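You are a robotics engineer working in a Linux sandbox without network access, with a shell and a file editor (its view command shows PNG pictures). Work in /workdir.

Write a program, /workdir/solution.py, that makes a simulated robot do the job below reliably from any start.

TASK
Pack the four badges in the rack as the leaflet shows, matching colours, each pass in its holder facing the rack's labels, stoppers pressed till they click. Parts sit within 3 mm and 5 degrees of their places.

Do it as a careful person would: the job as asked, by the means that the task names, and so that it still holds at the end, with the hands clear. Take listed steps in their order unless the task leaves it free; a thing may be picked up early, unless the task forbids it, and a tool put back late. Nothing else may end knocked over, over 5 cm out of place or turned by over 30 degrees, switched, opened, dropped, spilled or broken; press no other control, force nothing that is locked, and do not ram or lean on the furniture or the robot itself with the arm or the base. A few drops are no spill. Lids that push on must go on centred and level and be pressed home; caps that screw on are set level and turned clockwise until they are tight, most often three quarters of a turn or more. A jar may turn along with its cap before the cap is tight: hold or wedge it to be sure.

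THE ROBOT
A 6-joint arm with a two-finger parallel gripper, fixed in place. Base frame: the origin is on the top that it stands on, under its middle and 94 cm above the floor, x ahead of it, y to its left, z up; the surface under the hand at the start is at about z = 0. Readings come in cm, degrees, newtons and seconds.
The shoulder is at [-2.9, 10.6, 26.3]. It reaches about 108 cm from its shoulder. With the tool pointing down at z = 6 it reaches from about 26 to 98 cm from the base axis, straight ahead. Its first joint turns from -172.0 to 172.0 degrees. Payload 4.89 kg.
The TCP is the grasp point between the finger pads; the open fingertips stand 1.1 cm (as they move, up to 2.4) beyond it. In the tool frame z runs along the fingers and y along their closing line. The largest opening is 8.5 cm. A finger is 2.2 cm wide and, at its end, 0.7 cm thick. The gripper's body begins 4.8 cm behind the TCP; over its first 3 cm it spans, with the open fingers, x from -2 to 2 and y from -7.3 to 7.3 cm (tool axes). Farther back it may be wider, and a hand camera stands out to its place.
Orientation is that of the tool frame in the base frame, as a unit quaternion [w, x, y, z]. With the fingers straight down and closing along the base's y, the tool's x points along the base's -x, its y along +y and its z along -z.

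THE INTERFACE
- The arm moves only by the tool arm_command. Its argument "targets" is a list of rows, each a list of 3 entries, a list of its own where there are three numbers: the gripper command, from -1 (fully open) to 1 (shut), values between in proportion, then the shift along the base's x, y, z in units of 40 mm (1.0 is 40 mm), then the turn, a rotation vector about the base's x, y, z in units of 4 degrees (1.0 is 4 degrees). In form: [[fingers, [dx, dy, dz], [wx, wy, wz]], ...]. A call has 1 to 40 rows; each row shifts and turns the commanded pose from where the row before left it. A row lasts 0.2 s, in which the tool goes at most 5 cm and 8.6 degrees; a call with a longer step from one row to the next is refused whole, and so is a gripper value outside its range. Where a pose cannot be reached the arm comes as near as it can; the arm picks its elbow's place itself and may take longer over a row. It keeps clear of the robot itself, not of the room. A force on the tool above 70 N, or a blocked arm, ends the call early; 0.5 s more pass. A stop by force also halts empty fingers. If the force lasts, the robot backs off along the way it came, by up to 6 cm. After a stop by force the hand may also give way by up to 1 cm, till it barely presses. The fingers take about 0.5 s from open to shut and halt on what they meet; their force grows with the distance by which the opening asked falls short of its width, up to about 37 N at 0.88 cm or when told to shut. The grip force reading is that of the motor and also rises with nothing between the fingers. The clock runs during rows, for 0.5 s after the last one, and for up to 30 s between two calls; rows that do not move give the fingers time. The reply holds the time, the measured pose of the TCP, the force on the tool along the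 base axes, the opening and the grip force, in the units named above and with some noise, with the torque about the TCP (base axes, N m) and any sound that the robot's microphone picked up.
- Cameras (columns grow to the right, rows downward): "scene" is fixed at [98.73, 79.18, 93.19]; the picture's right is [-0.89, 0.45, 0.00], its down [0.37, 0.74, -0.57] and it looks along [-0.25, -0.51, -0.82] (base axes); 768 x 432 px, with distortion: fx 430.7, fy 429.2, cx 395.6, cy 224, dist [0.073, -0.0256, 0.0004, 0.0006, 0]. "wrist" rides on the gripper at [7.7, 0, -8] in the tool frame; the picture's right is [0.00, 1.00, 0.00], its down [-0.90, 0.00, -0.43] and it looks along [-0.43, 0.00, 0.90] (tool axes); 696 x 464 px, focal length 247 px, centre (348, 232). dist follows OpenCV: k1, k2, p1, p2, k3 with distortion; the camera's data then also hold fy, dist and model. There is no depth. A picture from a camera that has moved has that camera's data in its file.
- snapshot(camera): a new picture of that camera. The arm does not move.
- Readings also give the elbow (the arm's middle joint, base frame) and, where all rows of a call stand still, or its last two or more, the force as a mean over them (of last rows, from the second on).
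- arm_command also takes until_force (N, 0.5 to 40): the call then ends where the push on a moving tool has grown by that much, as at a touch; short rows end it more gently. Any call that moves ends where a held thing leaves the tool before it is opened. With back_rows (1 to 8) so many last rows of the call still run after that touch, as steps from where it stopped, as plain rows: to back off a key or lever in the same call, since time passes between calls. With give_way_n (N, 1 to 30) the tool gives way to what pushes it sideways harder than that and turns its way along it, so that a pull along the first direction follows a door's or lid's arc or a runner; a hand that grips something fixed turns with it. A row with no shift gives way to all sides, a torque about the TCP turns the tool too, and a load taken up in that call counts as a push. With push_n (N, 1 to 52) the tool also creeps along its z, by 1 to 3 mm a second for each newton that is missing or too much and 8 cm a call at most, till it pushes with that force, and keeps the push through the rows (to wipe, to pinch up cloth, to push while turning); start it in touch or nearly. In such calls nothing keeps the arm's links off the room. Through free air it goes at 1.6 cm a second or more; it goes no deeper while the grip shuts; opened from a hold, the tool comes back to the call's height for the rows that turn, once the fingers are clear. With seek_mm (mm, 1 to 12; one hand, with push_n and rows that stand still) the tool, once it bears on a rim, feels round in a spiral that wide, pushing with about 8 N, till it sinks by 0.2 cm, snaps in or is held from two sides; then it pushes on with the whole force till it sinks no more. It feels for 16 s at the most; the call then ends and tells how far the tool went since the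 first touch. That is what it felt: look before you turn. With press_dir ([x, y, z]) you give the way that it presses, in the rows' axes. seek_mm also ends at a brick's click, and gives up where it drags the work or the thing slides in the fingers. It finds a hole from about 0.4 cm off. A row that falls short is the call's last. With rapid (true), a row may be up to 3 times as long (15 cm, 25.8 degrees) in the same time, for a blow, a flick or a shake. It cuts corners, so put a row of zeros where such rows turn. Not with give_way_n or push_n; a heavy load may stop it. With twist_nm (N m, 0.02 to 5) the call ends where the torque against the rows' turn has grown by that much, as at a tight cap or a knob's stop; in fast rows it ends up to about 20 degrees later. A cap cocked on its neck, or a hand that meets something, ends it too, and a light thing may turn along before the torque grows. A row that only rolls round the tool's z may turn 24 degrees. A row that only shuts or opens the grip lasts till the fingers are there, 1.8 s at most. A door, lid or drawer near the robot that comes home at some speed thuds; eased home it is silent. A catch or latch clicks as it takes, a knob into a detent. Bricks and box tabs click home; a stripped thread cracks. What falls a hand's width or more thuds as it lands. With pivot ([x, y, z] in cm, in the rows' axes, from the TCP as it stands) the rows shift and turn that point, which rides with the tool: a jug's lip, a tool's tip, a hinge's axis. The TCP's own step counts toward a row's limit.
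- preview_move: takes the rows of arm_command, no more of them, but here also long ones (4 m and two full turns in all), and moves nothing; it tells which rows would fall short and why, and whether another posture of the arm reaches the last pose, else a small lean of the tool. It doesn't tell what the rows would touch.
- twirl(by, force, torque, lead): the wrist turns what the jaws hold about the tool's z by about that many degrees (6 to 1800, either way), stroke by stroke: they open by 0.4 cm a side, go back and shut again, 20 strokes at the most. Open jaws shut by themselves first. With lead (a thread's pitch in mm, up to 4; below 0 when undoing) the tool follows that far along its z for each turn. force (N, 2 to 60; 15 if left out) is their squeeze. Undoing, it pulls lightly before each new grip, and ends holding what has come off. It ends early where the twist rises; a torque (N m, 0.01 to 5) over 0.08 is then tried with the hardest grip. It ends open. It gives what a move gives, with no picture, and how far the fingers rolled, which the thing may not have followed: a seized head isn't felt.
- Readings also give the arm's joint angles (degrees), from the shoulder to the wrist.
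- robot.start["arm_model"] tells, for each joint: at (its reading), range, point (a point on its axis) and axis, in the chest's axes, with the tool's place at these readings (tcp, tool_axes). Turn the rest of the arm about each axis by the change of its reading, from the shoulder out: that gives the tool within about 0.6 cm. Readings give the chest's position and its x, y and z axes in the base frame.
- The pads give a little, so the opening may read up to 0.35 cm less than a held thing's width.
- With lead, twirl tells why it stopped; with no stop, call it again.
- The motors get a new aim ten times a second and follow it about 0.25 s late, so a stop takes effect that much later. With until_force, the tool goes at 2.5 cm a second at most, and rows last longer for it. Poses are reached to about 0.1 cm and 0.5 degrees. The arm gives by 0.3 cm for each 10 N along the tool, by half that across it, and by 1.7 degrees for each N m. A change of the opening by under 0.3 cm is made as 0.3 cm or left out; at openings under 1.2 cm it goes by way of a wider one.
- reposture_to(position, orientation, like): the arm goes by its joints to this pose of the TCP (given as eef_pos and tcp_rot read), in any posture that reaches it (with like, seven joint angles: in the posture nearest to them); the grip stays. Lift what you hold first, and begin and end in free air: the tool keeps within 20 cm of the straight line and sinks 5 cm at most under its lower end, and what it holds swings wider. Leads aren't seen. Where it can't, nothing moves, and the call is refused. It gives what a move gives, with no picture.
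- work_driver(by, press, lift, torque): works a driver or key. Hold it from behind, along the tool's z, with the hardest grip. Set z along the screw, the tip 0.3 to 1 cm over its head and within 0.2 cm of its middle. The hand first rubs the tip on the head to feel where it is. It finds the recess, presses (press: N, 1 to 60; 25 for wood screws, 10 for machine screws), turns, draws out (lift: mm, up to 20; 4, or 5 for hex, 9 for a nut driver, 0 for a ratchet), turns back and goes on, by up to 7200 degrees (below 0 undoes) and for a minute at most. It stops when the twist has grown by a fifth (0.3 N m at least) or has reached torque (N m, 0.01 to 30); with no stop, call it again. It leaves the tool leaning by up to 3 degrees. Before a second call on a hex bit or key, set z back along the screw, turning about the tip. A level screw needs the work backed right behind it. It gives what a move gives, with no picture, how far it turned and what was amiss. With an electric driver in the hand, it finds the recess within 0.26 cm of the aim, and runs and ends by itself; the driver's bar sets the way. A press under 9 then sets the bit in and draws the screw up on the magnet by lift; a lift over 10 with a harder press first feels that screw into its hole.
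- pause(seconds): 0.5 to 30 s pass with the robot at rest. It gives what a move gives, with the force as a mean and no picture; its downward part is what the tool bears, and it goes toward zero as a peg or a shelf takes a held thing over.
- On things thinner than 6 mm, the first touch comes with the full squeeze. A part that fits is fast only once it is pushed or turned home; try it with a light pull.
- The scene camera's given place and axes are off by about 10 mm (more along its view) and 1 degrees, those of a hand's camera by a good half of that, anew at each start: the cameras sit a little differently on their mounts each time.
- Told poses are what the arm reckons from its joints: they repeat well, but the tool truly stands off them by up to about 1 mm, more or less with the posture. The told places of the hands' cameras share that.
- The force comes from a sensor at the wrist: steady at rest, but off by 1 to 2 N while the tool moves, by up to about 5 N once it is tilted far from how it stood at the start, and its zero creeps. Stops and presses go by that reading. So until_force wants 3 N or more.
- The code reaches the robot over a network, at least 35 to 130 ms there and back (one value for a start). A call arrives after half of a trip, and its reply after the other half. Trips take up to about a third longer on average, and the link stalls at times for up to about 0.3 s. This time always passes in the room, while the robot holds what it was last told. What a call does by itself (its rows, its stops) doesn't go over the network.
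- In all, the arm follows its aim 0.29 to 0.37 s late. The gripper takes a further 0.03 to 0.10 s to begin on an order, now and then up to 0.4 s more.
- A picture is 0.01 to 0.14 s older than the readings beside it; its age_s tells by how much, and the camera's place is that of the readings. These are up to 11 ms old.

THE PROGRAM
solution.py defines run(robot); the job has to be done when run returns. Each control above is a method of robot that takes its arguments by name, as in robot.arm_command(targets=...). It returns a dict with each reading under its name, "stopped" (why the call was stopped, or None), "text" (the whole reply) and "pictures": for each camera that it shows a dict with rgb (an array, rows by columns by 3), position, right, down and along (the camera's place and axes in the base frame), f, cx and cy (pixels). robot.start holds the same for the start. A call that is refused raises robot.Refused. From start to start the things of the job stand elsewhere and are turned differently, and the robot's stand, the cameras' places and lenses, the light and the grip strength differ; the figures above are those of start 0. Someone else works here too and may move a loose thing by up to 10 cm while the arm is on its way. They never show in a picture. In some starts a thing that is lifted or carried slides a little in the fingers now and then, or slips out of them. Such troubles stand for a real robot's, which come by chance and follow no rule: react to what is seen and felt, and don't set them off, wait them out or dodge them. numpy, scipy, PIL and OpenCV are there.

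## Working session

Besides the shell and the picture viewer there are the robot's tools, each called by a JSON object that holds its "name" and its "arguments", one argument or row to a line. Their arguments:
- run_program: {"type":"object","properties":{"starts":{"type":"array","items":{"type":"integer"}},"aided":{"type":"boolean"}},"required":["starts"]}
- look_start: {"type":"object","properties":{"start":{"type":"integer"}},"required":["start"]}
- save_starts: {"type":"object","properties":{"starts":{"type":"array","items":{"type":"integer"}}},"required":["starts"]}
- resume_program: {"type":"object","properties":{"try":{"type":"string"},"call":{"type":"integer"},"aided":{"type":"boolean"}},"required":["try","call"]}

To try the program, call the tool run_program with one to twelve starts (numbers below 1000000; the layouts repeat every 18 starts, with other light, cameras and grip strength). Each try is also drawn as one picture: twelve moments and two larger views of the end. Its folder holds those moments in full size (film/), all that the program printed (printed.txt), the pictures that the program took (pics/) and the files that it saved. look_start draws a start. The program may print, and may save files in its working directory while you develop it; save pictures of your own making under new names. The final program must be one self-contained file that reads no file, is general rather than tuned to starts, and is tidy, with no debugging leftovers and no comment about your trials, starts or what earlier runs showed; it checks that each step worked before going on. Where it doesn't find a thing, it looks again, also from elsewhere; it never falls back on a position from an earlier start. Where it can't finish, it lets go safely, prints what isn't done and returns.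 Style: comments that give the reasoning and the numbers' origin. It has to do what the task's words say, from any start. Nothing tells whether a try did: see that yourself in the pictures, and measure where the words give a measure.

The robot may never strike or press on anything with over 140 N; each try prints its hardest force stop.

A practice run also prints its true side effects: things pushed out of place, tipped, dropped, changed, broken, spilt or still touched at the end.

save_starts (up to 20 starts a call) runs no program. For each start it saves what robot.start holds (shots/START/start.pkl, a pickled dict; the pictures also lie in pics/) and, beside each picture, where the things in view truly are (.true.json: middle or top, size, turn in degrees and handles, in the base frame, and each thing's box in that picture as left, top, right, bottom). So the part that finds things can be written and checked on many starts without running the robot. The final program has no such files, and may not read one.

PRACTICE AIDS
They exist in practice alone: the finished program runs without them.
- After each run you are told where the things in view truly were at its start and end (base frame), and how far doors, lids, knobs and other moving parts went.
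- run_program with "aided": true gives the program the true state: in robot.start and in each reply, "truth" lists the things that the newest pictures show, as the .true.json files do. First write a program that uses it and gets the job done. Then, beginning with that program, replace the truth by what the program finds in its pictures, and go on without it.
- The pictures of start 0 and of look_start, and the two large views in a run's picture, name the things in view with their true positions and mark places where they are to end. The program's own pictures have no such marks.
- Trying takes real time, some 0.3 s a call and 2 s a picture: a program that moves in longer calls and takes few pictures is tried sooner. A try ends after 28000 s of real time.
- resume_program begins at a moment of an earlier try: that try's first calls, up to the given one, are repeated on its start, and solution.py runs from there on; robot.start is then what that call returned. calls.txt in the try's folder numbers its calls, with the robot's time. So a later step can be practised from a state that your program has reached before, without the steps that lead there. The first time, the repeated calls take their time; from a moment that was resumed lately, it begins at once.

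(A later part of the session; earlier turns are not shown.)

{"name": "run_program", "arguments": {
  "starts": [120,121,122,123,124,125,126,127,128,129,130,131],
  "aided": true
}}

```text
start 120: the program ran to its end; ended at 924 s after 394 calls; force stops 0; side effects: none; picture: runs/052_start120/film.png
truly, at the start (base frame, cm): clear badge sleeve middle [46.9, -1.6, 6.8], turned 83.0 degrees; orange lanyard bundle middle [41.0, 73.2, 6.2], turned 118.0 degrees; visitor pass middle [26.6, 61.5, 5.3], turned 99.0 degrees; clear badge sleeve middle [48.2, 8.9, 6.8], turned 83.0 degrees; black lanyard bundle middle [48.4, 77.2, 6.2], turned 118.0 degrees; staff pass middle [20.6, 60.6, 5.3], turned 99.0 degrees; clear badge sleeve middle [39.4, -0.7, 6.8], turned 83.0 degrees; blue lanyard bundle middle [36.4, 81.7, 6.2], turned 118.0 degrees; contractor pass middle [27.7, 54.0, 5.3], turned 99.0 degrees; clear badge sleeve middle [40.6, 9.8, 6.8], turned 83.0 degrees; green lanyard bundle middle [43.8, 85.7, 6.2], turned 118.0 degrees; press pass middle [22.0, 53.1, 5.3], turned 99.0 degrees; sleeve stopper middle [28.2, 41.1, 0.9], turned 153.0 degrees; sleeve stopper middle [28.5, 32.4, 0.9], turned -18.0 degrees; sleeve stopper middle [22.2, 12.4, 0.9], turned 31.0 degrees; sleeve stopper middle [12.1, 43.8, 0.9], turned 40.0 degrees
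truly, at the end (base frame, cm): clear badge sleeve middle [40.1, 39.8, 7.0], turned 90.0 degrees; orange lanyard bundle middle [40.2, 29.4, 6.7], turned 90.0 degrees; visitor pass middle [40.2, 29.4, 6.2], turned 90.0 degrees; clear badge sleeve middle [40.1, 29.3, 7.0], turned 90.0 degrees; black lanyard bundle middle [40.2, 40.0, 6.7], turned 90.0 degrees; staff pass middle [40.2, 39.9, 6.2], turned 90.0 degrees; clear badge sleeve middle [40.1, 60.7, 7.0], turned 90.0 degrees; blue lanyard bundle middle [40.2, 50.4, 6.7], turned 91.0 degrees; contractor pass middle [40.2, 50.3, 6.2], turned 91.0 degrees; clear badge sleeve middle [40.1, 50.2, 7.0], turned 90.0 degrees; green lanyard bundle middle [40.2, 60.8, 6.7], turned 90.0 degrees; press pass middle [40.2, 60.7, 6.2], turned 90.0 degrees; sleeve stopper middle [40.1, 60.7, 13.1], turned 90.0 degrees; sleeve stopper middle [40.1, 50.2, 13.1], turned -90.0 degrees; sleeve stopper middle [40.1, 29.3, 13.1], turned 90.0 degrees; sleeve stopper middle [40.1, 39.8, 13.1], turned 90.0 degrees
All four badges are packed.

start 121: the program ran to its end; ended at 941 s after 404 calls; force stops 0; side effects: none; picture: runs/052_start121/film.png
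truly, at the start (base frame, cm): clear badge sleeve middle [70.5, -12.7, 6.8], turned 74.0 degrees; orange lanyard bundle middle [74.8, 60.3, 6.2], turned 82.0 degrees; visitor pass middle [77.1, 40.5, 5.3], turned 72.0 degrees; clear badge sleeve middle [73.4, -2.5, 6.8], turned 74.0 degrees; black lanyard bundle middle [83.1, 59.1, 6.2], turned 82.0 degrees; staff pass middle [71.3, 42.3, 5.3], turned 72.0 degrees; clear badge sleeve middle [63.2, -10.7, 6.8], turned 74.0 degrees; blue lanyard bundle middle [76.1, 69.8, 6.2], turned 82.0 degrees; contractor pass middle [74.8, 33.3, 5.3], turned 72.0 degrees; clear badge sleeve middle [66.1, -0.5, 6.8], turned 74.0 degrees; green lanyard bundle middle [84.4, 68.6, 6.2], turned 82.0 degrees; press pass middle [69.3, 35.0, 5.3], turned 72.0 degrees; sleeve stopper middle [59.2, 39.7, 0.9], turned 4.0 degrees; sleeve stopper middle [94.6, -5.3, 0.9], turned -93.0 degrees; sleeve stopper middle [72.7, 20.3, 0.9], turned 13.0 degrees; sleeve stopper middle [60.1, 10.9, 0.9], turned -90.0 degrees
truly, at the end (base frame, cm): clear badge sleeve middle [85.1, 14.3, 7.0], turned 90.0 degrees; orange lanyard bundle middle [85.1, 14.3, 6.7], turned 90.0 degrees; clear badge sleeve middle [85.2, 45.5, 7.0], turned 90.0 degrees; black lanyard bundle middle [85.2, 24.9, 6.7], turned 90.0 degrees; clear badge sleeve middle [85.2, 35.2, 7.0], turned 90.0 degrees; blue lanyard bundle middle [85.2, 35.1, 6.7], turned 90.0 degrees; clear badge sleeve middle [85.2, 24.8, 7.0], turned 90.0 degrees; green lanyard bundle middle [85.2, 45.5, 6.7], turned 90.0 degrees; sleeve stopper middle [85.2, 24.8, 13.1], turned -90.0 degrees; sleeve stopper middle [85.1, 14.3, 13.1], turned -90.0 degrees; sleeve stopper middle [85.2, 45.5, 13.1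], turned 90.0 degrees; sleeve stopper middle [85.2, 35.2, 13.1], turned -90.0 degrees; badge packing rack middle [85.1, 30.0, 2.0], turned 90.0 degrees; pass stand middle [73.2, 37.7, 1.6], turned 72.0 degrees; holder stand middle [79.6, 64.4, 1.4], turned 82.0 degrees
All four badges are packed.

start 122: the program ran to its end; ended at 911 s after 404 calls; force stops 0; side effects: none; picture: runs/052_start122/film.png
truly, at the start (base frame, cm): clear badge sleeve middle [93.0, 7.1, 6.8], turned 134.0 degrees; orange lanyard bundle middle [28.3, 48.5, 6.2], turned 98.0 degrees; visitor pass middle [49.6, 38.0, 5.3], turned 120.0 degrees; clear badge sleeve middle [85.6, 14.7, 6.8], turned 134.0 degrees; black lanyard bundle middle [36.6, 49.6, 6.2], turned 98.0 degrees; staff pass middle [44.5, 34.9, 5.3], turned 120.0 degrees; clear badge sleeve middle [87.5, 1.8, 6.8], turned 134.0 degrees; blue lanyard bundle middle [26.9, 58.0, 6.2], turned 98.0 degrees; contractor pass middle [53.5, 31.4, 5.3], turned 120.0 degrees; clear badge sleeve middle [80.1, 9.4, 6.8], turned 134.0 degrees; green lanyard bundle middle [35.2, 59.2, 6.2], turned 98.0 degrees; press pass middle [48.5, 28.5, 5.3], turned 120.0 degrees; sleeve stopper middle [102.3, 19.9, 0.9], turned 169.0 degrees; sleeve stopper middle [71.5, 18.6, 0.9], turned 174.0 degrees; sleeve stopper middle [65.0, 26.4, 0.9], turned 132.0 degrees; sleeve stopper middle [74.2, 0.1, 0.9], turned -38.0 degrees
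truly, at the end (base frame, cm): clear badge sleeve middle [56.3, 50.0, 7.0], turned 135.0 degrees; orange lanyard bundle middle [78.4, 27.9, 6.7], turned 135.0 degrees; visitor pass middle [78.4, 27.9, 6.2], turned 135.0 degrees; clear badge sleeve middle [71.0, 35.3, 7.0], turned 135.0 degrees; black lanyard bundle middle [71.0, 35.3, 6.7], turned 135.0 degrees; staff pass middle [71.0, 35.3, 6.2], turned 135.0 degrees; clear badge sleeve middle [63.6, 42.6, 7.0], turned 135.0 degrees; blue lanyard bundle middle [63.7, 42.6, 6.7], turned 135.0 degrees; contractor pass middle [63.7, 42.6, 6.2], turned 135.0 degrees; clear badge sleeve middle [78.3, 27.9, 7.0], turned 135.0 degrees; green lanyard bundle middle [56.2, 50.0, 6.7], turned 135.0 degrees; press pass middle [56.2, 50.0, 6.2], turned 135.0 degrees; sleeve stopper middle [56.3, 50.0, 13.1], turned -45.0 degrees; sleeve stopper middle [78.3, 27.9, 13.1], turned 135.0 degrees; sleeve stopper middle [71.0, 35.3, 13.1], turned 135.0 degrees; sleeve stopper middle [63.6, 42.6, 13.1], turned -45.0 degrees
All four badges are packed.

start 123: the program ran to its end; ended at 935 s after 398 calls; force stops 0; side effects: none; picture: runs/052_start123/film.png
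truly, at the start (base frame, cm): clear badge sleeve middle [62.8, -23.4, 6.8], turned 70.0 degrees; orange lanyard bundle middle [66.1, 52.3, 6.2], turned 73.0 degrees; visitor pass middle [59.2, 38.7, 5.3], turned 77.0 degrees; clear badge sleeve middle [66.5, -13.4, 6.8], turned 70.0 degrees; black lanyard bundle middle [74.1, 49.8, 6.2], turned 73.0 degrees; staff pass middle [53.3, 40.1, 5.3], turned 77.0 degrees; clear badge sleeve middle [55.7, -20.7, 6.8], turned 70.0 degrees; blue lanyard bundle middle [69.0, 61.4, 6.2], turned 73.0 degrees; contractor pass middle [57.4, 31.3, 5.3], turned 77.0 degrees; clear badge sleeve middle [59.4, -10.8, 6.8], turned 70.0 degrees; green lanyard bundle middle [77.0, 58.9, 6.2], turned 73.0 degrees; press pass middle [51.8, 32.6, 5.3], turned 77.0 degrees; sleeve stopper middle [89.5, -4.6, 0.9], turned 176.0 degrees; sleeve stopper middle [49.9, 16.7, 0.9], turned 101.0 degrees; sleeve stopper middle [64.1, 19.0, 0.9], turned -180.0 degrees; sleeve stopper middle [64.7, 2.4, 0.9], turned -159.0 degrees
truly, at the end (base frame, cm): clear badge sleeve middle [75.1, 4.4, 7.0], turned 90.0 degrees; orange lanyard bundle middle [75.1, 4.4, 6.7], turned 90.0 degrees; clear badge sleeve middle [75.1, 14.8, 7.0], turned 90.0 degrees; black lanyard bundle middle [75.0, 14.8, 6.7], turned 90.0 degrees; clear badge sleeve middle [75.2, 35.6, 7.0], turned 90.0 degrees; blue lanyard bundle middle [75.1, 25.2, 6.7], turned 90.0 degrees; clear badge sleeve middle [75.1, 25.2, 7.0], turned 90.0 degrees; green lanyard bundle middle [75.2, 35.7, 6.7], turned 90.0 degrees; sleeve stopper middle [75.1, 4.4, 13.1], turned -90.0 degrees; sleeve stopper middle [75.1, 25.2, 13.1], turned 90.0 degrees; sleeve stopper middle [75.2, 35.6, 13.1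], turned -90.0 degrees; sleeve stopper middle [75.1, 14.8, 13.1], turned -90.0 degrees; badge packing rack middle [75.1, 20.0, 2.0], turned 90.0 degrees; pass stand middle [55.5, 35.6, 1.6], turned 77.0 degrees
Setback: a part slipped out of the fingers
All four badges are packed.

start 124: the program ran to its end; ended at 924 s after 394 calls; force stops 0; side effects: none; picture: runs/052_start124/film.png
truly, at the start (base frame, cm): clear badge sleeve middle [82.6, -22.5, 6.8], turned 77.0 degrees; orange lanyard bundle middle [77.3, 51.2, 6.2], turned 86.0 degrees; visitor pass middle [72.6, 32.3, 5.3], turned 93.0 degrees; clear badge sleeve middle [85.0, -12.2, 6.8], turned 77.0 degrees; black lanyard bundle middle [85.7, 50.7, 6.2], turned 86.0 degrees; staff pass middle [66.6, 32.0, 5.3], turned 93.0 degrees; clear badge sleeve middle [75.2, -20.7, 6.8], turned 77.0 degrees; blue lanyard bundle middle [77.9, 60.8, 6.2], turned 86.0 degrees; contractor pass middle [72.9, 24.7, 5.3], turned 93.0 degrees; clear badge sleeve middle [77.6, -10.4, 6.8], turned 77.0 degrees; green lanyard bundle middle [86.3, 60.3, 6.2], turned 86.0 degrees; press pass middle [67.2, 24.5, 5.3], turned 93.0 degrees; sleeve stopper middle [64.4, 13.0, 0.9], turned 30.0 degrees; sleeve stopper middle [66.0, -3.0, 0.9], turned 90.0 degrees; sleeve stopper middle [64.2, -17.9, 0.9], turned 159.0 degrees; sleeve stopper middle [74.8, 10.7, 0.9], turned -170.0 degrees
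truly, at the end (base frame, cm): clear badge sleeve middle [85.1, 14.7, 7.0], turned 90.0 degrees; orange lanyard bundle middle [85.2, 4.5, 6.7], turned 90.0 degrees; clear badge sleeve middle [85.1, 4.4, 7.0], turned 90.0 degrees; black lanyard bundle middle [85.2, 14.9, 6.7], turned 90.0 degrees; clear badge sleeve middle [85.1, 35.6, 7.0], turned 90.0 degrees; blue lanyard bundle middle [85.2, 25.2, 6.7], turned 90.0 degrees; clear badge sleeve middle [85.1, 25.1, 7.0], turned 90.0 degrees; green lanyard bundle middle [85.2, 35.7, 6.7], turned 90.0 degrees; sleeve stopper middle [85.1, 25.1, 13.1], turned 90.0 degrees; sleeve stopper middle [85.1, 14.7, 13.1], turned 90.0 degrees; sleeve stopper middle [85.1, 4.4, 13.1], turned -90.0 degrees; sleeve stopper middle [85.1, 35.6, 13.1], turned -90.0 degrees; badge packing rack middle [85.1, 20.0, 2.0], turned 90.0 degrees; pass stand middle [69.9, 28.4, 1.6], turned 93.0 degrees
All four badges are packed.

start 125: the program ran to its end; ended at 889 s after 392 calls; force stops 0; side effects: none; picture: runs/052_start125/film.png
truly, at the start (base frame, cm): clear badge sleeve middle [73.7, -18.3, 6.8], turned 87.0 degrees; orange lanyard bundle middle [72.0, 54.4, 6.2], turned 120.0 degrees; visitor pass middle [70.3, 41.7, 5.3], turned 81.0 degrees; clear badge sleeve middle [74.3, -7.7, 6.8], turned 87.0 degrees; black lanyard bundle middle [79.3, 58.6, 6.2], turned 120.0 degrees; staff pass middle [64.4, 42.7, 5.3], turned 81.0 degrees; clear badge sleeve middle [66.1, -17.9, 6.8], turned 87.0 degrees; blue lanyard bundle middle [67.3, 62.8, 6.2], turned 120.0 degrees; contractor pass middle [69.1, 34.2, 5.3], turned 81.0 degrees; clear badge sleeve middle [66.7, -7.3, 6.8], turned 87.0 degrees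; green lanyard bundle middle [74.5, 66.9, 6.2], turned 120.0 degrees; press pass middle [63.5, 35.2, 5.3], turned 81.0 degrees; sleeve stopper middle [62.5, 4.3, 0.9], turned 68.0 degrees; sleeve stopper middle [48.2, 5.7, 0.9], turned 119.0 degrees; sleeve stopper middle [61.8, 24.1, 0.9], turned 6.0 degrees; sleeve stopper middle [70.7, 15.3, 0.9], turned 19.0 degrees
truly, at the end (base frame, cm): clear badge sleeve middle [80.1, 19.8, 7.0], turned 90.0 degrees; orange lanyard bundle middle [80.1, 9.5, 6.7], turned 90.0 degrees; visitor pass middle [80.1, 9.5, 6.2], turned 90.0 degrees; clear badge sleeve middle [80.1, 9.4, 7.0], turned 90.0 degrees; black lanyard bundle middle [80.1, 19.8, 6.7], turned 90.0 degrees; staff pass middle [80.2, 19.7, 6.2], turned 90.0 degrees; clear badge sleeve middle [80.1, 30.3, 7.0], turned 90.0 degrees; blue lanyard bundle middle [80.1, 30.4, 6.7], turned 90.0 degrees; contractor pass middle [80.1, 30.3, 6.2], turned 91.0 degrees; clear badge sleeve middle [80.1, 40.6, 7.0], turned 90.0 degrees; green lanyard bundle middle [80.2, 40.6, 6.7], turned 90.0 degrees; press pass middle [80.2, 40.6, 6.2], turned 90.0 degrees; sleeve stopper middle [80.1, 19.8, 13.1], turned 90.0 degrees; sleeve stopper middle [80.1, 9.4, 13.1], turned 90.0 degrees; sleeve stopper middle [80.1, 30.3, 13.1], turned 90.0 degrees; sleeve stopper middle [80.1, 40.6, 13.1], turned 90.0 degrees
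All four badges are packed.

start 126: the program ran to its end; ended at 1088 s after 472 calls; force stops 0; side effects: none; picture: runs/052_start126/film.png
truly, at the start (base frame, cm): clear badge sleeve middle [78.4, -9.5, 6.8], turned 91.0 degrees; orange lanyard bundle middle [62.5, 59.4, 6.2], turned 97.0 degrees; visitor pass middle [71.5, 48.5, 5.3], turned 87.0 degrees; clear badge sleeve middle [78.1, 1.1, 6.8], turned 91.0 degrees; black lanyard bundle middle [70.9, 60.4, 6.2], turned 97.0 degrees; staff pass middle [65.5, 48.8, 5.3], turned 87.0 degrees; clear badge sleeve middle [70.8, -9.7, 6.8], turned 91.0 degrees; blue lanyard bundle middle [61.4, 69.0, 6.2], turned 97.0 degrees; contractor pass middle [71.1, 40.9, 5.3], turned 87.0 degrees; clear badge sleeve middle [70.5, 0.9, 6.8], turned 91.0 degrees; green lanyard bundle middle [69.8, 69.9, 6.2], turned 97.0 degrees; press pass middle [65.3, 41.2, 5.3], turned 87.0 degrees; sleeve stopper middle [58.9, 48.8, 0.9], turned -118.0 degrees; sleeve stopper middle [52.9, 3.4, 0.9], turned 103.0 degrees; sleeve stopper middle [60.2, 23.7, 0.9], turned -83.0 degrees; sleeve stopper middle [70.1, 18.6, 0.9], turned 31.0 degrees
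truly, at the end (base frame, cm): clear badge sleeve middle [80.1, 14.4, 7.0], turned 90.0 degrees; orange lanyard bundle middle [80.3, 14.3, 6.7], turned 90.0 degrees; clear badge sleeve middle [80.1, 24.8, 7.0], turned 90.0 degrees; black lanyard bundle middle [80.2, 24.8, 6.7], turned 89.0 degrees; clear badge sleeve middle [80.1, 35.1, 7.0], turned 90.0 degrees; blue lanyard bundle middle [80.3, 35.0, 6.7], turned 90.0 degrees; clear badge sleeve middle [80.2, 45.5, 7.0], turned 90.0 degrees; green lanyard bundle middle [80.3, 45.5, 6.7], turned 89.0 degrees; sleeve stopper middle [80.1, 24.8, 13.1], turned -90.0 degrees; sleeve stopper middle [80.1, 14.4, 13.1], turned 90.0 degrees; sleeve stopper middle [80.1, 35.1, 13.1], turned -91.0 degrees; sleeve stopper middle [80.2, 45.5, 13.1], turned 89.0 degrees; badge packing rack middle [80.1, 30.0, 2.0], turned 90.0 degrees; pass stand middle [68.3, 44.8, 1.6], turned 86.0 degrees
All four badges are packed.

start 127: the program ran to its end; ended at 943 s after 394 calls; force stops 0; side effects: none; picture: runs/052_start127/film.png
truly, at the start (base frame, cm): clear badge sleeve middle [69.7, -20.5, 6.8], turned 64.0 degrees; orange lanyard bundle middle [82.3, 47.5, 6.2], turned 96.0 degrees; visitor pass middle [65.9, 25.2, 5.3], turned 89.0 degrees; clear badge sleeve middle [74.4, -11.0, 6.8], turned 64.0 degrees; black lanyard bundle middle [90.6, 48.5, 6.2], turned 96.0 degrees; staff pass middle [59.9, 25.3, 5.3], turned 89.0 degrees; clear badge sleeve middle [62.9, -17.1, 6.8], turned 64.0 degrees; blue lanyard bundle middle [81.2, 57.1, 6.2], turned 96.0 degrees; contractor pass middle [65.7, 17.6, 5.3], turned 89.0 degrees; clear badge sleeve middle [67.6, -7.6, 6.8], turned 64.0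 degrees; green lanyard bundle middle [89.5, 58.0, 6.2], turned 96.0 degrees; press pass middle [60.0, 17.7, 5.3], turned 89.0 degrees; sleeve stopper middle [77.1, 16.9, 0.9], turned -115.0 degrees; sleeve stopper middle [95.2, 7.3, 0.9], turned -112.0 degrees; sleeve stopper middle [63.7, 5.3, 0.9], turned -82.0 degrees; sleeve stopper middle [74.9, 5.2, 0.9], turned 33.0 degrees
truly, at the end (base frame, cm): clear badge sleeve middle [85.2, 14.8, 7.0], turned 90.0 degrees; orange lanyard bundle middle [85.2, 4.4, 6.7], turned 90.0 degrees; visitor pass middle [85.2, 4.4, 6.2], turned 90.0 degrees; clear badge sleeve middle [85.1, 4.4, 7.0], turned 90.0 degrees; black lanyard bundle middle [85.1, 14.7, 6.7], turned 90.0 degrees; staff pass middle [85.1, 14.7, 6.2], turned 90.0 degrees; clear badge sleeve middle [85.1, 35.6, 7.0], turned 90.0 degrees; blue lanyard bundle middle [85.2, 25.1, 6.7], turned 90.0 degrees; contractor pass middle [85.3, 25.2, 6.2], turned 90.0 degrees; clear badge sleeve middle [85.1, 25.2, 7.0], turned 90.0 degrees; green lanyard bundle middle [85.2, 35.7, 6.7], turned 90.0 degrees; press pass middle [85.2, 35.6, 6.2], turned 90.0 degrees; sleeve stopper middle [85.1, 4.4, 13.1], turned -90.0 degrees; sleeve stopper middle [85.1, 25.2, 13.1], turned -90.0 degrees; sleeve stopper middle [85.2, 14.8, 13.1], turned -90.0 degrees; sleeve stopper middle [85.1, 35.6, 13.1], turned 90.0 degrees
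All four badges are packed.

start 128: the program ran to its end; ended at 1294 s after 548 calls; force stops 0; side effects: none; picture: runs/052_start128/film.png
truly, at the start (base frame, cm): clear badge sleeve middle [103.5, 6.9, 6.8], turned 115.0 degrees; orange lanyard bundle middle [52.4, 59.1, 6.2], turned 155.0 degrees; visitor pass middle [59.7, 40.2, 5.3], turned 135.0 degrees; clear badge sleeve middle [99.1, 16.5, 6.8], turned 115.0 degrees; black lanyard bundle middle [56.0, 66.7, 6.2], turned 155.0 degrees; staff pass middle [55.5, 35.9, 5.3], turned 135.0 degrees; clear badge sleeve middle [96.7, 3.7, 6.8], turned 115.0 degrees; blue lanyard bundle middle [43.7, 63.3, 6.2], turned 155.0 degrees; contractor pass middle [65.1, 34.9, 5.3], turned 135.0 degrees; clear badge sleeve middle [92.2, 13.3, 6.8], turned 115.0 degrees; green lanyard bundle middle [47.4, 70.8, 6.2], turned 155.0 degrees; press pass middle [61.1, 30.7, 5.3], turned 135.0 degrees; sleeve stopper middle [73.4, 12.1, 0.9], turned -94.0 degrees; sleeve stopper middle [79.2, 2.3, 0.9], turned 41.0 degrees; sleeve stopper middle [68.9, 25.9, 0.9], turned -173.0 degrees; sleeve stopper middle [60.9, 17.9, 0.9], turned -20.0 degrees
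truly, at the end (base frame, cm): clear badge sleeve middle [63.3, 50.0, 7.0], turned 135.0 degrees; orange lanyard bundle middle [85.3, 28.0, 6.7], turned 135.0 degrees; visitor pass middle [85.3, 28.0, 6.2], turned 135.0 degrees; clear badge sleeve middle [70.6, 42.7, 7.0], turned 135.0 degrees; black lanyard bundle middle [78.0, 35.4, 6.7], turned 135.0 degrees; staff pass middle [58.3, 36.6, 2.8], turned 140.0 degrees; clear badge sleeve middle [78.0, 35.3, 7.0], turned 135.0 degrees; blue lanyard bundle middle [70.7, 42.7, 6.7], turned 135.0 degrees; clear badge sleeve middle [85.4, 27.9, 7.0], turned 135.0 degrees; green lanyard bundle middle [63.3, 50.1, 6.7], turned 135.0 degrees; sleeve stopper middle [73.4, 12.1, 0.9], turned -94.0 degrees; sleeve stopper middle [79.2, 2.3, 0.9], turned 41.0 degrees; sleeve stopper middle [68.9, 25.9, 0.9], turned -173.0 degrees; sleeve stopper middle [60.9, 17.9, 0.9], turned -20.0 degrees; badge packing rack middle [74.3, 39.0, 2.0], turned 135.0 degrees; pass stand middle [59.7, 37.3, 1.6], turned 140.0 degrees
Setback: a part slipped out of the fingers
Setback: the grip read 0.24 cm
Setback: the grip read 0.24 cm
Setback: the grip read 0.24 cm
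Setback: the grip read 0.24 cm
Stopped: a pass has fallen where it can't be found or gripped
Not done: badge 1 of 4 lacks its stopper
Not done: badge 2 of 4 lacks its pass, stopper
Not done: badge 3 of 4 lacks its stopper
Not done: badge 4 of 4 lacks its stopper

start 129: the program ran to its end; ended at 1032 s after 476 calls; force stops 0; side effects: none; picture: runs/052_start129/film.png
truly, at the start (base frame, cm): clear badge sleeve middle [68.7, -61.6, 6.8], turned 106.0 degrees; orange lanyard bundle middle [64.1, 8.4, 6.2], turned 91.0 degrees; visitor pass middle [65.6, -2.4, 5.3], turned 87.0 degrees; clear badge sleeve middle [65.8, -51.4, 6.8], turned 106.0 degrees; black lanyard bundle middle [72.5, 8.6, 6.2], turned 91.0 degrees; staff pass middle [59.6, -2.1, 5.3], turned 87.0 degrees; clear badge sleeve middle [61.4, -63.7, 6.8], turned 106.0 degrees; blue lanyard bundle middle [63.8, 18.0, 6.2], turned 91.0 degrees; contractor pass middle [65.2, -10.0, 5.3], turned 87.0 degrees; clear badge sleeve middle [58.4, -53.5, 6.8], turned 106.0 degrees; green lanyard bundle middle [72.2, 18.2, 6.2], turned 91.0 degrees; press pass middle [59.5, -9.7, 5.3], turned 87.0 degrees; sleeve stopper middle [64.0, -33.9, 0.9], turned 0.0 degrees; sleeve stopper middle [50.5, -12.5, 0.9], turned -29.0 degrees; sleeve stopper middle [52.1, -21.5, 0.9], turned -59.0 degrees; sleeve stopper middle [83.4, -66.8, 0.9], turned -179.0 degrees
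truly, at the end (base frame, cm): clear badge sleeve middle [75.1, -4.4, 7.0], turned 90.0 degrees; orange lanyard bundle middle [75.1, -35.6, 6.7], turned 90.0 degrees; clear badge sleeve middle [75.2, -25.2, 7.0], turned 90.0 degrees; black lanyard bundle middle [75.2, -25.1, 6.7], turned 90.0 degrees; clear badge sleeve middle [75.1, -14.8, 7.0], turned 91.0 degrees; blue lanyard bundle middle [75.1, -14.8, 6.7], turned 90.0 degrees; clear badge sleeve middle [75.1, -35.6, 7.0], turned 90.0 degrees; green lanyard bundle middle [75.2, -4.3, 6.7], turned 90.0 degrees; sleeve stopper middle [75.1, -35.6, 13.1], turned 90.0 degrees; sleeve stopper middle [75.2, -25.2, 13.1], turned -90.0 degrees; sleeve stopper middle [75.1, -14.8, 13.1], turned -89.0 degrees; sleeve stopper middle [75.1, -4.4, 13.1], turned -90.0 degrees; badge packing rack middle [75.1, -20.0, 2.0], turned 90.0 degrees; pass stand middle [62.5, -6.1, 1.6], turned 87.0 degrees
Setback: a stopper was not found
All four badges are packed.

start 130: the program ran to its end; ended at 346 s after 129 calls; force stops 0; side effects: none; picture: runs/052_start130/film.png
truly, at the start (base frame, cm): clear badge sleeve middle [92.2, -14.4, 6.8], turned 157.0 degrees; orange lanyard bundle middle [15.7, -40.4, 6.2], turned 166.0 degrees; visitor pass middle [27.7, -32.0, 5.3], turned -180.0 degrees; clear badge sleeve middle [82.4, -10.2, 6.8], turned 157.0 degrees; black lanyard bundle middle [17.8, -32.2, 6.2], turned 166.0 degrees; staff pass middle [27.7, -38.0, 5.3], turned -180.0 degrees; clear badge sleeve middle [89.2, -21.4, 6.8], turned 157.0 degrees; blue lanyard bundle middle [6.4, -38.0, 6.2], turned 166.0 degrees; contractor pass middle [35.3, -32.0, 5.3], turned -180.0 degrees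; clear badge sleeve middle [79.4, -17.2, 6.8], turned 157.0 degrees; green lanyard bundle middle [8.5, -29.8, 6.2], turned 166.0 degrees; press pass middle [35.3, -37.8, 5.3], turned -180.0 degrees; sleeve stopper middle [59.7, -36.2, 0.9], turned -20.0 degrees; sleeve stopper middle [85.1, -37.8, 0.9], turned 131.0 degrees; sleeve stopper middle [72.6, -34.6, 0.9], turned 36.0 degrees; sleeve stopper middle [48.8, -32.9, 0.9], turned -12.0 degrees
truly, at the end (base frame, cm): clear badge sleeve middle [29.4, -20.0, 7.0], turned 180.0 degrees; orange lanyard bundle middle [15.7, -40.4, 6.2], turned 166.0 degrees; visitor pass middle [27.7, -32.0, 5.3], turned -180.0 degrees; clear badge sleeve middle [50.2, -19.9, 7.0], turned 180.0 degrees; black lanyard bundle middle [17.8, -32.2, 6.2], turned 166.0 degrees; staff pass middle [27.7, -38.0, 5.3], turned -180.0 degrees; clear badge sleeve middle [39.8, -19.9, 7.0], turned 180.0 degrees; blue lanyard bundle middle [6.4, -38.0, 6.2], turned 166.0 degrees; contractor pass middle [35.3, -32.0, 5.3], turned -180.0 degrees; clear badge sleeve middle [60.6, -19.9, 7.0], turned 180.0 degrees; green lanyard bundle middle [8.5, -29.8, 6.2], turned 166.0 degrees; press pass middle [35.3, -37.8, 5.3], turned -180.0 degrees; sleeve stopper middle [59.7, -36.2, 0.9], turned -20.0 degrees; sleeve stopper middle [85.1, -37.8, 0.9], turned 131.0 degrees; sleeve stopper middle [72.6, -34.6, 0.9], turned 36.0 degrees; sleeve stopper middle [48.8, -32.9, 0.9], turned -12.0 degrees
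Setback: no clear way for the arm
Setback: no clear way for the arm
Setback: no clear way for the arm
Setback: no clear way for the arm
Setback: no clear way for the arm
Setback: no clear way for the arm
Setback: no clear way for the arm
Stopped: too many tries at one part
Not done: badge 1 of 4 lacks its bundle, pass, stopper
Not done: badge 2 of 4 lacks its bundle, pass, stopper
Not done: badge 3 of 4 lacks its bundle, pass, stopper
Not done: badge 4 of 4 lacks its bundle, pass, stopper

start 131: the program ran to its end; ended at 952 s after 410 calls; force stops 0; side effects: none; picture: runs/052_start131/film.png
truly, at the start (base frame, cm): clear badge sleeve middle [64.8, -58.4, 6.8], turned 70.0 degrees; orange lanyard bundle middle [98.3, 4.7, 6.2], turned 74.0 degrees; visitor pass middle [89.8, -3.8, 5.3], turned 64.0 degrees; clear badge sleeve middle [68.4, -48.5, 6.8], turned 70.0 degrees; black lanyard bundle middle [106.4, 2.4, 6.2], turned 74.0 degrees; staff pass middle [84.4, -1.2, 5.3], turned 64.0 degrees; clear badge sleeve middle [57.6, -55.8, 6.8], turned 70.0 degrees; blue lanyard bundle middle [100.9, 13.9, 6.2], turned 74.0 degrees; contractor pass middle [86.5, -10.6, 5.3], turned 64.0 degrees; clear badge sleeve middle [61.2, -45.9, 6.8], turned 70.0 degrees; green lanyard bundle middle [109.0, 11.7, 6.2], turned 74.0 degrees; press pass middle [81.3, -8.1, 5.3], turned 64.0 degrees; sleeve stopper middle [59.8, -17.9, 0.9], turned 83.0 degrees; sleeve stopper middle [44.9, -31.2, 0.9], turned 59.0 degrees; sleeve stopper middle [77.0, 1.1, 0.9], turned -122.0 degrees; sleeve stopper middle [72.6, -15.7, 0.9], turned -175.0 degrees
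truly, at the end (base frame, cm): clear badge sleeve middle [99.6, -13.8, 7.0], turned -135.0 degrees; orange lanyard bundle middle [77.6, -35.8, 6.7], turned 45.0 degrees; clear badge sleeve middle [92.1, -21.2, 7.0], turned 45.0 degrees; black lanyard bundle middle [84.9, -28.5, 6.7], turned 45.0 degrees; staff pass middle [84.8, -28.5, 6.2], turned 45.0 degrees; clear badge sleeve middle [77.5, -35.8, 7.0], turned 45.0 degrees; blue lanyard bundle middle [92.2, -21.2, 6.7], turned 45.0 degrees; contractor pass middle [92.2, -21.2, 6.2], turned 45.0 degrees; clear badge sleeve middle [84.9, -28.5, 7.0], turned 45.0 degrees; green lanyard bundle middle [99.6, -13.7, 6.7], turned 45.0 degrees; press pass middle [99.7, -13.7, 6.2], turned 45.0 degrees; sleeve stopper middle [99.6, -13.8, 13.1], turned 45.0 degrees; sleeve stopper middle [77.5, -35.8, 13.1], turned 45.0 degrees; sleeve stopper middle [84.9, -28.5, 13.1], turned -135.0 degrees; sleeve stopper middle [92.1, -21.2, 13.1], turned -135.0 degrees; badge packing rack middle [88.5, -24.8, 2.0], turned 45.0 degrees
All four badges are packed.
```

```bash
cd /workdir; python dev/end.py 052; grep -v "cmd\|lag\|foot" runs/052_start130/log.txt | tail -32 | cut -c1-260
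```

```text
052_start120 est
    sl  -0.46,-0.03  -0.56,-0.01  -0.56,+0.01  -0.66,+0.03
    bu  -0.56,+0.07  -0.76,+0.09  -0.76,+0.11  -0.76,+0.13
    pa  -0.56,+0.07  -0.66,+0.09  -0.66,+0.11  -0.66,+0.13
052_start121 est
    sl  +0.08,-0.05  -0.02,+0.00  -0.02,-0.04  +0.08,-0.08
    bu  +0.08,-0.05  -0.12,+0.00  +0.08,-0.04  +0.08,-0.08
    pa  -0.02,+0.05  -0.02,+0.10  +0.08,-0.04  +0.08,-0.18
052_start122 est
    sl  +0.03,-0.01  +0.04,+0.05  +0.04,-0.02  +0.05,+0.04
    bu  +0.10,+0.06  +0.04,+0.05  +0.11,+0.05  -0.02,-0.03
    pa  +0.10,+0.06  +0.04,+0.05  +0.11,+0.05  -0.02,-0.03
052_start123 est
    sl  -0.03,+0.00  -0.03,+0.02  -0.03,+0.04  -0.03,+0.16
    bu  -0.03,+0.00  -0.03,-0.08  -0.03,+0.04  -0.13,+0.16
    pa  -0.03,+0.00  -0.03,-0.08  -0.03,+0.04  -0.13,+0.16
052_start124 est
    sl  +0.05,+0.01  +0.15,+0.06  +0.15,+0.10  +0.05,+0.15
    bu  -0.05,+0.11  -0.05,+0.16  +0.05,+0.20  -0.05,+0.25
    pa  +0.05,+0.11  +0.05,+0.16  +0.05,+0.10  -0.05,+0.25
052_start125 est
    sl  -0.02,+0.05  -0.02,+0.06  -0.12,+0.07  -0.02,+0.08
    bu  -0.12,+0.05  -0.02,+0.06  -0.22,+0.07  -0.02,+0.18
    pa  -0.12,+0.05  +0.08,+0.16  -0.12,+0.07  -0.02,+0.18
052_start126 est
    sl  -0.02,-0.20  -0.02,-0.33  +0.09,-0.46  +0.09,-0.48
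    bu  +0.08,-0.00  -0.02,-0.23  +0.18,-0.25  +0.08,-0.38
    pa  +0.08,-0.00  -0.02,-0.13  +0.18,-0.35  +0.18,-0.38
052_start127 est
    sl  -0.01,+0.03  -0.01,+0.18  -0.01,+0.13  -0.01,+0.18
    bu  -0.01,+0.13  +0.09,+0.08  +0.09,+0.23  -0.11,+0.28
    pa  -0.01,+0.13  +0.09,+0.08  -0.01,+0.33  -0.01,+0.28
052_start128 est
    sl  +0.07,-0.02  +0.00,-0.00  -0.06,+0.02  +0.01,+0.04
    bu  -0.07,-0.02  -0.07,+0.07  +0.01,+0.09  -0.06,+0.11
    pa  -0.07,-0.02  ?  +0.01,+0.09  +0.01,+0.04
052_start129 est
    sl  +0.11,-0.20  +0.11,-0.03  +0.11,-0.06  +0.11,+0.00
    bu  +0.11,-0.20  +0.01,-0.03  +0.11,-0.06  +0.01,+0.10
    pa  +0.01,-0.20  +0.11,-0.03  +0.01,-0.06  +0.01,+0.10
052_start130 est
    sl  +0.10,+0.11  +0.10,+0.07  +0.10,+0.03  +0.10,-0.10
    bu  ?  ?  ?  ?
    pa  ?  ?  ?  ?
052_start131 est
    sl  -0.08,+0.05  -0.07,+0.11  +0.07,+0.02  -0.06,+0.08
    bu  -0.15,+0.12  -0.07,+0.11  +0.00,+0.09  -0.13,+0.00
    pa  -0.15,+0.12  -0.00,+0.03  +0.00,+0.09  -0.20,+0.08
== take bundle (4.8, -4.2) ('green', 180) pocket 3 lean 10.0
! setback no clear way for the arm
look 34 setback [7.07, -30.56, 30.47]
! truth []
== take bundle (4.8, -4.2) ('green', 180) pocket 3 lean 10.0
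! setback no clear way for the arm
look 35 setback [7.07, -30.56, 30.47]
! truth []
== take bundle (4.8, -4.2) ('green', 180) pocket 3 lean 10.0
! setback no clear way for the arm
look 36 setback [7.07, -30.56, 30.47]
! truth []
== take bundle (4.8, -4.2) ('green', 180) pocket 3 lean 10.0
! setback no clear way for the arm
look 37 setback [7.07, -30.56, 30.47]
! truth []
== take bundle (4.8, -4.2) ('green', 180) pocket 3 lean 10.0
! setback no clear way for the arm
look 38 setback [7.07, -30.56, 30.47]
! truth []
== take bundle (4.8, -4.2) ('green', 180) pocket 3 lean 10.0
! setback no clear way for the arm
look 39 setback [7.07, -30.56, 30.47]
! truth []
== take bundle (4.8, -4.2) ('green', 180) pocket 3 lean 10.0
! setback no clear way for the arm
look 40 setback [7.07, -30.56, 30.47]
! truth []
TROUBLE too many tries at one part
look 41 trouble [7.07, -30.56, 30.47]
! truth []
cpu 112.204544284
```

```bash
cd /workdir; cat src/d_reach.py; cat dev/s3.py; cat dev/sim.py
```

```text
# ------------------------------------------------------------------------------- reaching

# The arm's build, read off robot.start["arm_model"]: where its first two axes cross, its
# links' lengths and the ranges of its six joints, each less a few degrees.
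SHOULDER = np.array([6.0, 0.0, 26.3])
UPPER_ARM, FOREARM, WRIST_SIDE, WRIST_OUT, HAND = 42.5, 39.2, 13.4, 10.0, 24.2
JOINT_RANGES = np.array([(-168, 168), (-93, 110), (8, 162), (-64, 271), (15, 165), (-174, 174)])


def reach_of(pose):
    return np.linalg.norm(pose[:3, 3] - SHOULDER)


def azimuth_of(pose):
    return np.degrees(np.arctan2(pose[1, 3], pose[0, 3] - SHOULDER[0]))


def cross(a, b):
    return np.array([a[1] * b[2] - a[2] * b[1], a[2] * b[0] - a[0] * b[2], a[0] * b[1] - a[1] * b[0]])


def forward(joints):
    """The tool's pose at these joint angles, and the links as (from, to, radius)."""
    base, shoulder, elbow, pitch, swing, roll = np.radians(joints)
    out = np.array([np.cos(base), np.sin(base), 0])
    side = cross(UP, out)
    bend = SHOULDER + UPPER_ARM * (out * np.sin(shoulder) + UP * np.cos(shoulder))
    wrist = bend + FOREARM * (out * np.sin(shoulder + elbow) + UP * np.cos(shoulder + elbow))
    link = out * np.cos(shoulder + elbow - pitch) - UP * np.sin(shoulder + elbow - pitch)
    z = side * np.cos(swing) + cross(side, link) * np.sin(swing)
    x = -link * np.cos(roll) + cross(link, z) * np.sin(roll)
    knuckle = wrist + WRIST_SIDE * side + WRIST_OUT * link
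    tool = shift(*knuckle + HAND * z)
    tool[:3, :3] = np.c_[x, cross(z, x), z]
    # The radii are those at which the arm reports a touch; at the upper arm's end that is wider than it looks.
    return tool, [(SHOULDER + 13.8 * side, bend + 13.8 * side, 4.5), (bend + 9 * side, bend + 15 * side, 8.5),
                  (bend + 2 * side, bend + 9 * side, 5.8), (bend, wrist, 3.9),
                  (wrist - 1.3 * side, wrist + WRIST_SIDE * side, 4.0),
                  (knuckle - 12 * link, knuckle, 4.0), (knuckle - 2 * z, knuckle + 13.5 * z, 4.0)]


def inverse(tool):
    """The joint angles for a tool pose, elbow up as at the start; None if it is out of reach."""
    x, z = tool[:3, 0], tool[:3, 2]
    knuckle = tool[:3, 3] - HAND * z - SHOULDER
    radius = np.hypot(*knuckle[:2])
    if radius < WRIST_SIDE + 3:
        return None
    base = np.arctan2(knuckle[1], knuckle[0]) - np.arcsin(WRIST_SIDE / radius)
    out = np.array([np.cos(base), np.sin(base), 0])
    side = cross(UP, out)
    link = cross(z, side) / max(np.linalg.norm(cross(z, side)), 1e-9)
    a, b = (knuckle - WRIST_OUT * link) @ out, (knuckle - WRIST_OUT * link)[2]
    elbow = np.arccos(np.clip((a * a + b * b - UPPER_ARM ** 2 - FOREARM ** 2) / (2 * UPPER_ARM * FOREARM), -1, 1))
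    shoulder = np.arctan2(a, b) - np.arctan2(FOREARM * np.sin(elbow), UPPER_ARM + FOREARM * np.cos(elbow))
    joints = np.degrees([base, shoulder, elbow, shoulder + elbow - np.arctan2(-link[2], link @ out),
                         np.arccos(z @ side), np.arctan2(x @ cross(link, z), -x @ link)])
    return joints if ((joints > JOINT_RANGES[:, 0]) & (joints < JOINT_RANGES[:, 1])).all() else None


@functools.lru_cache(maxsize=None)
def hand_balls(opening):
    """The gripper and its camera as balls (x, y, z, radius) in the tool frame."""
    points = filled(hand_blocks(opening), 2.2)
    radius = np.where(points[:, 2] > -2.5, 0.0, 0.4)    # nothing to spare at the fingertips
    return np.vstack([np.c_[points, radius], [8.5, 0, -9.5, 3.8], [5.0, 0, -11.0, 3.5]])


# The robot's own plate and the mast on it, measured in pictures, and the table.
FIXTURES = [(np.eye(4), [block(0, -4, 15.5, 19, 0, 10.3), block(-9, -16, 5, 5, 0, 120),
                         block(0, 0, 300, 300, -9, 0)])]


class Room:
    """What the arm has to keep clear of, as (pose, blocks)."""

    def __init__(self, things):
        things = [(inv(pose), b) for pose, blocks in [*FIXTURES, *things] for b in blocks]
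        self.turns = np.array([back[:3, :3].T for back, _ in things])
        self.middles = np.array([np.mean(b, 0) - back[:3, 3] for back, b in things])[:, None]
        self.halves = np.array([np.subtract(b[1], b[0]) / 2 for _, b in things])[:, None]

    def distance(self, points):
        """How far each point is from the nearest thing; below 0 inside it."""
        outside = np.abs(points @ self.turns - self.middles) - self.halves
        return (np.linalg.norm(np.maximum(outside, 0), axis=2) + np.minimum(outside.max(2), 0)).min(0)

    def clearance(self, joints, opening, load=()):
        """The least distance from the arm, and from the points of its load, to anything."""
        tool, links = forward(joints)
        hand = np.vstack([hand_balls(opening), np.c_[np.reshape(load, (-1, 3)), np.zeros(len(load))]])
        points, radii = [apply(tool, hand[:, :3])], [hand[:, 3]]
        column = np.linalg.norm(points[0] - points[0].clip([*SHOULDER[:2], 0], SHOULDER), axis=1) - 8
        for a, b, radius in links:
            points.append(np.linspace(a, b, 2 + int(np.linalg.norm(b - a) / 2.5)))
            radii.append(np.full(len(points[-1]), radius))
        return min((self.distance(np.vstack(points)) - np.concatenate(radii)).min(), (column - radii[0]).min())

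    def swings(self, bases, spare=0.3):
        """Whether the shoulder's housing stays clear while the first joint turns through these angles.

        It sticks out 22 cm to the arm's left, at the height of the leaflet's top.
        """
        angles = np.radians(np.linspace(min(bases), max(bases), 2 + int(np.ptp(bases) / 3)) + 90)
        return self.distance(SHOULDER + 15.8 * np.c_[np.cos(angles), np.sin(angles), 0 * angles]).min() > 6 + spare

    def admits(self, tools, opening, spare=0.3):
        """Whether the arm reaches all these tool poses, touching nothing, with travel left for corrections."""
        joints = [inverse(tool) for tool in tools]
        if any(q is None for q in joints):
            return False
        travel_left = np.minimum(joints - JOINT_RANGES[:, 0], JOINT_RANGES[:, 1] - joints)
        return ((travel_left > (4, 4, 9, 4, 10, 4)).all() and np.ptp(joints, axis=0)[5] < 150
                and all(self.clearance(q, opening) > spare for q in joints) and self.swings([q[0] for q in joints]))


def grasps(hold, most):
    """Tool poses, in the thing's frame, for a grip on its top edge; the upright ones first.

    A grip on the faces leaves the hand free to lean in their plane, which adds up to 14 cm of reach.
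    """
    for lean in sorted(range(-most, most + 1, 5), key=abs):
        corner = 1.1 * abs(np.sin(np.radians(lean)))    # a leaning fingertip's corner goes lower
        for flip in (0, 180):
            yield (shift(z=hold.top - hold.depth + corner) @ turn(y=lean) @ turn(z=flip) @ DOWN
                   @ shift(z=-finger_tip(hold.width)))


def pokes(point, lean):
    """Tool poses that put the shut fingertips down on a point, with the hand leaning every way."""
    tips = corners_of(*block(0, 0, 1.1, 0.7, finger_tip(0), finger_tip(0)))
    for bearing, roll in itertools.product(range(0, 360 if lean else 1, 45), range(0, 360, 30)):
        tool = turn(z=bearing) @ turn(y=lean) @ turn(z=roll) @ DOWN
        corners = apply(tool, tips)
        yield shift(*point - corners[corners[:, 2] < corners[:, 2].min() + 0.05].mean(0)) @ tool


def grasps_by_ends():
    """(tool pose in a stopper's frame, hold) across its length, from all round; the deepest first.

    Held so, it rolls over as the hand leans, and the fingers need no room beside it.
    """
    hold = ACROSS[STOPPER]
    return [(rolled(angle) @ shift(z=0.85 - depth) @ turn(z=flip) @ DOWN @ shift(z=-finger_tip(hold.width)), hold)
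            for depth in (0.5, 0.1, -0.3) for angle in range(0, 360, 10) for flip in (-90, 90)]


def grasps_fallen(kind):
    """(tool pose in the part's frame, hold) for a fallen part, the handiest first: on its faces from
    a side edge, or across its width from a face.  The hand leans from the part's top by 40 degrees or more."""
    leans = sorted(range(40, 141, 10), key=lambda lean: abs(lean - 58))
    ways = [(kind.hold, 90, kind.size[0] - kind.hold.depth)]
    if kind in ACROSS:
        ways.append((ACROSS[kind], 0, ACROSS[kind].top - ACROSS[kind].depth))
    for (hold, bearing, tips), share, lean in itertools.product(ways, (0.74, 0.9, 0.42, 0.16), leans):
        corner = 1.1 * abs(np.cos(np.radians(lean)))
        for side, flip in itertools.product((0, 180), repeat=2):
            yield (turn(z=bearing + side) @ shift(0, tips + corner, share * kind.size[2]) @ turn(x=-lean)
                   @ turn(z=90 + flip) @ DOWN @ shift(z=-finger_tip(hold.width))), hold
from g1 import *
import os; os.chdir('/tmp')
def setup(d,i):
    v,=load(d,[i]); k=kit_of(v,True); P=Packer.__new__(Packer); P.kit=k; P.arm=k.arm; P.arm.joints=inverse(v.tool); return v,k,P
def why(start,target,room,opening):
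    goal=inverse(target); print('q',start,goal,[round(room.clearance(q,opening),1) for q in (start,goal)])
    for h in (0,22,30,38,46,56):
        stops=[start,*([perch(forward(start)[0],h),perch(target,h)] if h else []),goal]
        print(h,[None if a is None or b is None else round(min(room.clearance(q,opening) for q in glide(a,b)),1) for a,b in zip(stops,stops[1:])])
if __name__=='__main__':
  for d,i in (('042_start108',int(sys.argv[1])),('042_start118',int(sys.argv[2]))):
    v,k,P=setup(d,i); s=k.strays[-1] if k.strays else None
    if s is None: continue
    got={}
    def take_stray(stray,g,h,sl): got['g']=g; got['pose']=stray.pose
    def set_down(b): got['b']=b; raise Stuck
    P.take_stray=take_stray; P.set_down=set_down
    try: P.stand_up(s,lambda pose:P.plan(STOPPER,pose,s,[0,1,2,3],55))
    except Stuck: pass
    room=k.room(); T=got['pose']@got['g']
    why(inverse(v.tool),above(T,4.4),room,8.5); why(inverse(raised(T,6)),raised(got['b']@got['g'],5),k.room(s),8.5)
# dry run of the planning alone, with a kinematic mock robot and the true layout
from lib import *
import faulthandler; faulthandler.dump_traceback_later(500,exit=True)
import os; os.makedirs('/tmp/dry',exist_ok=True); C=pickle.load(open('/workdir/dev/cal2.pkl','rb')); os.chdir('/tmp/dry')
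LF={int(d.split('start')[1])%18:p for d,p in pickle.load(open('/workdir/data/leaflets.pkl','rb')).items() if 'start47' not in d}
G=globals(); LINES=[]
def log(*a):
    if isinstance(a[0],str) and a[0].startswith(('==','TROUBLE','! setback')): LINES.append(' '.join(str(np.round(x,0).tolist() if isinstance(x,(np.ndarray,np.floating)) else x) for x in a))
class Mock:
    def __init__(s,n):
        s.start=start(n); s.r=dict(s.start); s.T=shift(*s.r['eef_pos'])@DOWN; s.rows=0; s.width=None; s.h=s.l=99; s.tilt=0; s.B=Room([(LF[n]@LEAFLET_LEAN,[block(0, -0.25, 21.8, 0.25, 0, 29.9)])]); s.B.turns,s.B.middles,s.B.halves=s.B.turns[-1:],s.B.middles[-1:],s.B.halves[-1:]
    def arm_command(s,targets,**kw):
        if kw.get('until_force')==12 and len(targets)>8 and targets[0][1][2]<-0.03 and s.width: targets=targets[:-5]
        for g,d,w in targets:
            assert np.linalg.norm(d)*4<5 and np.linalg.norm(w)*4<8.6,(d,w)
            p=s.T[:3,3]+np.array(d)*4; s.T=turn(*np.array(w)*4)@s.T; s.T[:3,3]=p; s.rows+=1
            if s.width and lib._P[0].arm.held: s.tilt=max(s.tilt,np.degrees(np.arccos(min(1,(s.T@inv(lib._P[0].grasp))[2,2]))))
            q=inverse(s.T); assert q is not None,s.T
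            a=np.radians(q[0]+90); s.h=min(s.h,s.B.distance((SHOULDER+15.8*np.array([np.cos(a),np.sin(a),0]))[None])[0]-6); s.l=min(s.l,min((s.B.distance(np.linspace(a,b,18))-r).min() for a,b,r in forward(q)[1]))
        x,y,z,w=Rotation.from_matrix(s.T[:3,:3]).as_quat()
        s.r=dict(s.r,eef_pos=s.T[:3,3].tolist(),tcp_rot=[w,x,y,z],width=max((1-g)*4.25,s.width or 0),stopped=None,heard='snap'); s.r['joint angles']=np.insert(q,2,0)
        return s.r
class FakeFit:
    def __init__(s,v,shape,pose,*a,**k): s.pose=pose; s.support=1
Fit=FakeFit; search=lambda v,sh,c,r,yaws,*a,**k:[(1,flat(c[0],c[1],np.mean(yaws)))]
import lib; tparts=lib.tparts; lib.confirm=lambda v,sh,pose,*a,**k:(None if sh is RACK and os.environ.get('ALL') else pose); lib.relocate=lambda v,sh,pose,*a,**k:(len(v)<2 and LINES.append(f'== RACKVIEWS {len(v)}')) or FakeFit(v,sh,pose); lib.locate=lambda v,sh,pose,*a,**k:FakeFit(v,sh,pose); lib.in_hand=lambda a:None; lib.slid_sleeve=lambda v,p:None; lib.Fit=Fit; lib.search=search; lib.log=log; lib.tcheck=lambda *a:None
Arm.look=lambda s:None; Mock.Refused=KeyError
_take=Packer.take
def take(s,pose,grasp,hold,*a,**k): s.arm.robot.width=hold.width; _take(s,pose,grasp,hold,*a,**k)
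Packer.take=take
_pr=Packer.press
Packer.press=lambda s,o,h,f:(_pr(s,o,h,f),h+0.3+f/30)[1]
_lg=Packer.let_go
def let_go(s,h): s.arm.robot.width=0; _lg(s,h)
Packer.let_go=let_go
Kit.spot_stoppers=lambda s,v,near,r:s.stoppers.append(shift(*(0.4*unit(SHOULDER[:2]-near[:2,3])*(r==10)))@near)
for n in map(int,sys.argv[1:]) if sys.argv[1:] else range(18):
    def explore(k):
        k.arm.straight(raised(k.arm.pose,45-k.arm.pose[2,3]),step=4); k.sweep(52,58,[a for a in range(90,-91,-30) if a+30>=azimuth_of(C[n][1])+15]); a=k.roll_views(C[n][1][:3,3],32); h=k.arm.pose[2,3]
        _,k.rack,_=C[n]; k.leaflet=LF[n]; k.labels=list(COLOURS); k.stoppers=[flat(*xyy(p)) for p in tparts(truth(n),'stopper')]
        for K in STEPS[:3]: k.stands[K]=Stand(K,tstand(n,K.name))
        for K,cs in ((PASS,'black orange green blue'),(BUNDLE,'blue green orange black')): k.stands[K].parts={sl:(c,0) for sl,c in zip(K.slots,cs.split())}
        k.explored=True; ends=sorted((apply(k.rack,(x,0,0)) for x in (-7,7)),key=np.linalg.norm); b=k.roll_views(ends[0],17)
        if len(a)+len(b)<8 or h>32.5 or k.arm.pose[2,3]>17.5: LINES.append(f'== rolls {len(a)} {h:.0f} {len(b)} {k.arm.pose[2,3]:.0f}')
    def study(k,K):
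        st=k.stands[K]; v=sum((k.look_at(apply(st.pose,(0,0,5)),yaw_of(st.pose)+y,30,28,9*st.pose[:3,0]) for y in (-90,90)),[])
        st.studied=True
        if len(v)<2: LINES.append(f'== study {K.name} {len(v)}')
    Kit.explore=explore; lib.tparts=lambda *a:(tparts(*a) if len(a)>1 else [(dict(centre=(0,0,0)),np.eye(4))]); Kit.study=study; LINES.clear(); r=Mock(n); t0=time.time(); run(r)
    print(n,r.rows,f'h{r.h:.1f} l{r.l:.1f} T{r.tilt:.0f}',f'{time.time()-t0:.0f}s',*[l[3:].replace('take ','').replace('pocket ','p').replace('.0','').replace(', ',',').replace('lean ','L').replace('bundle','B').replace('sleeve','S') for l in LINES if not ('take' in l) or os.environ.get('V')],sep='|',flush=True)
```

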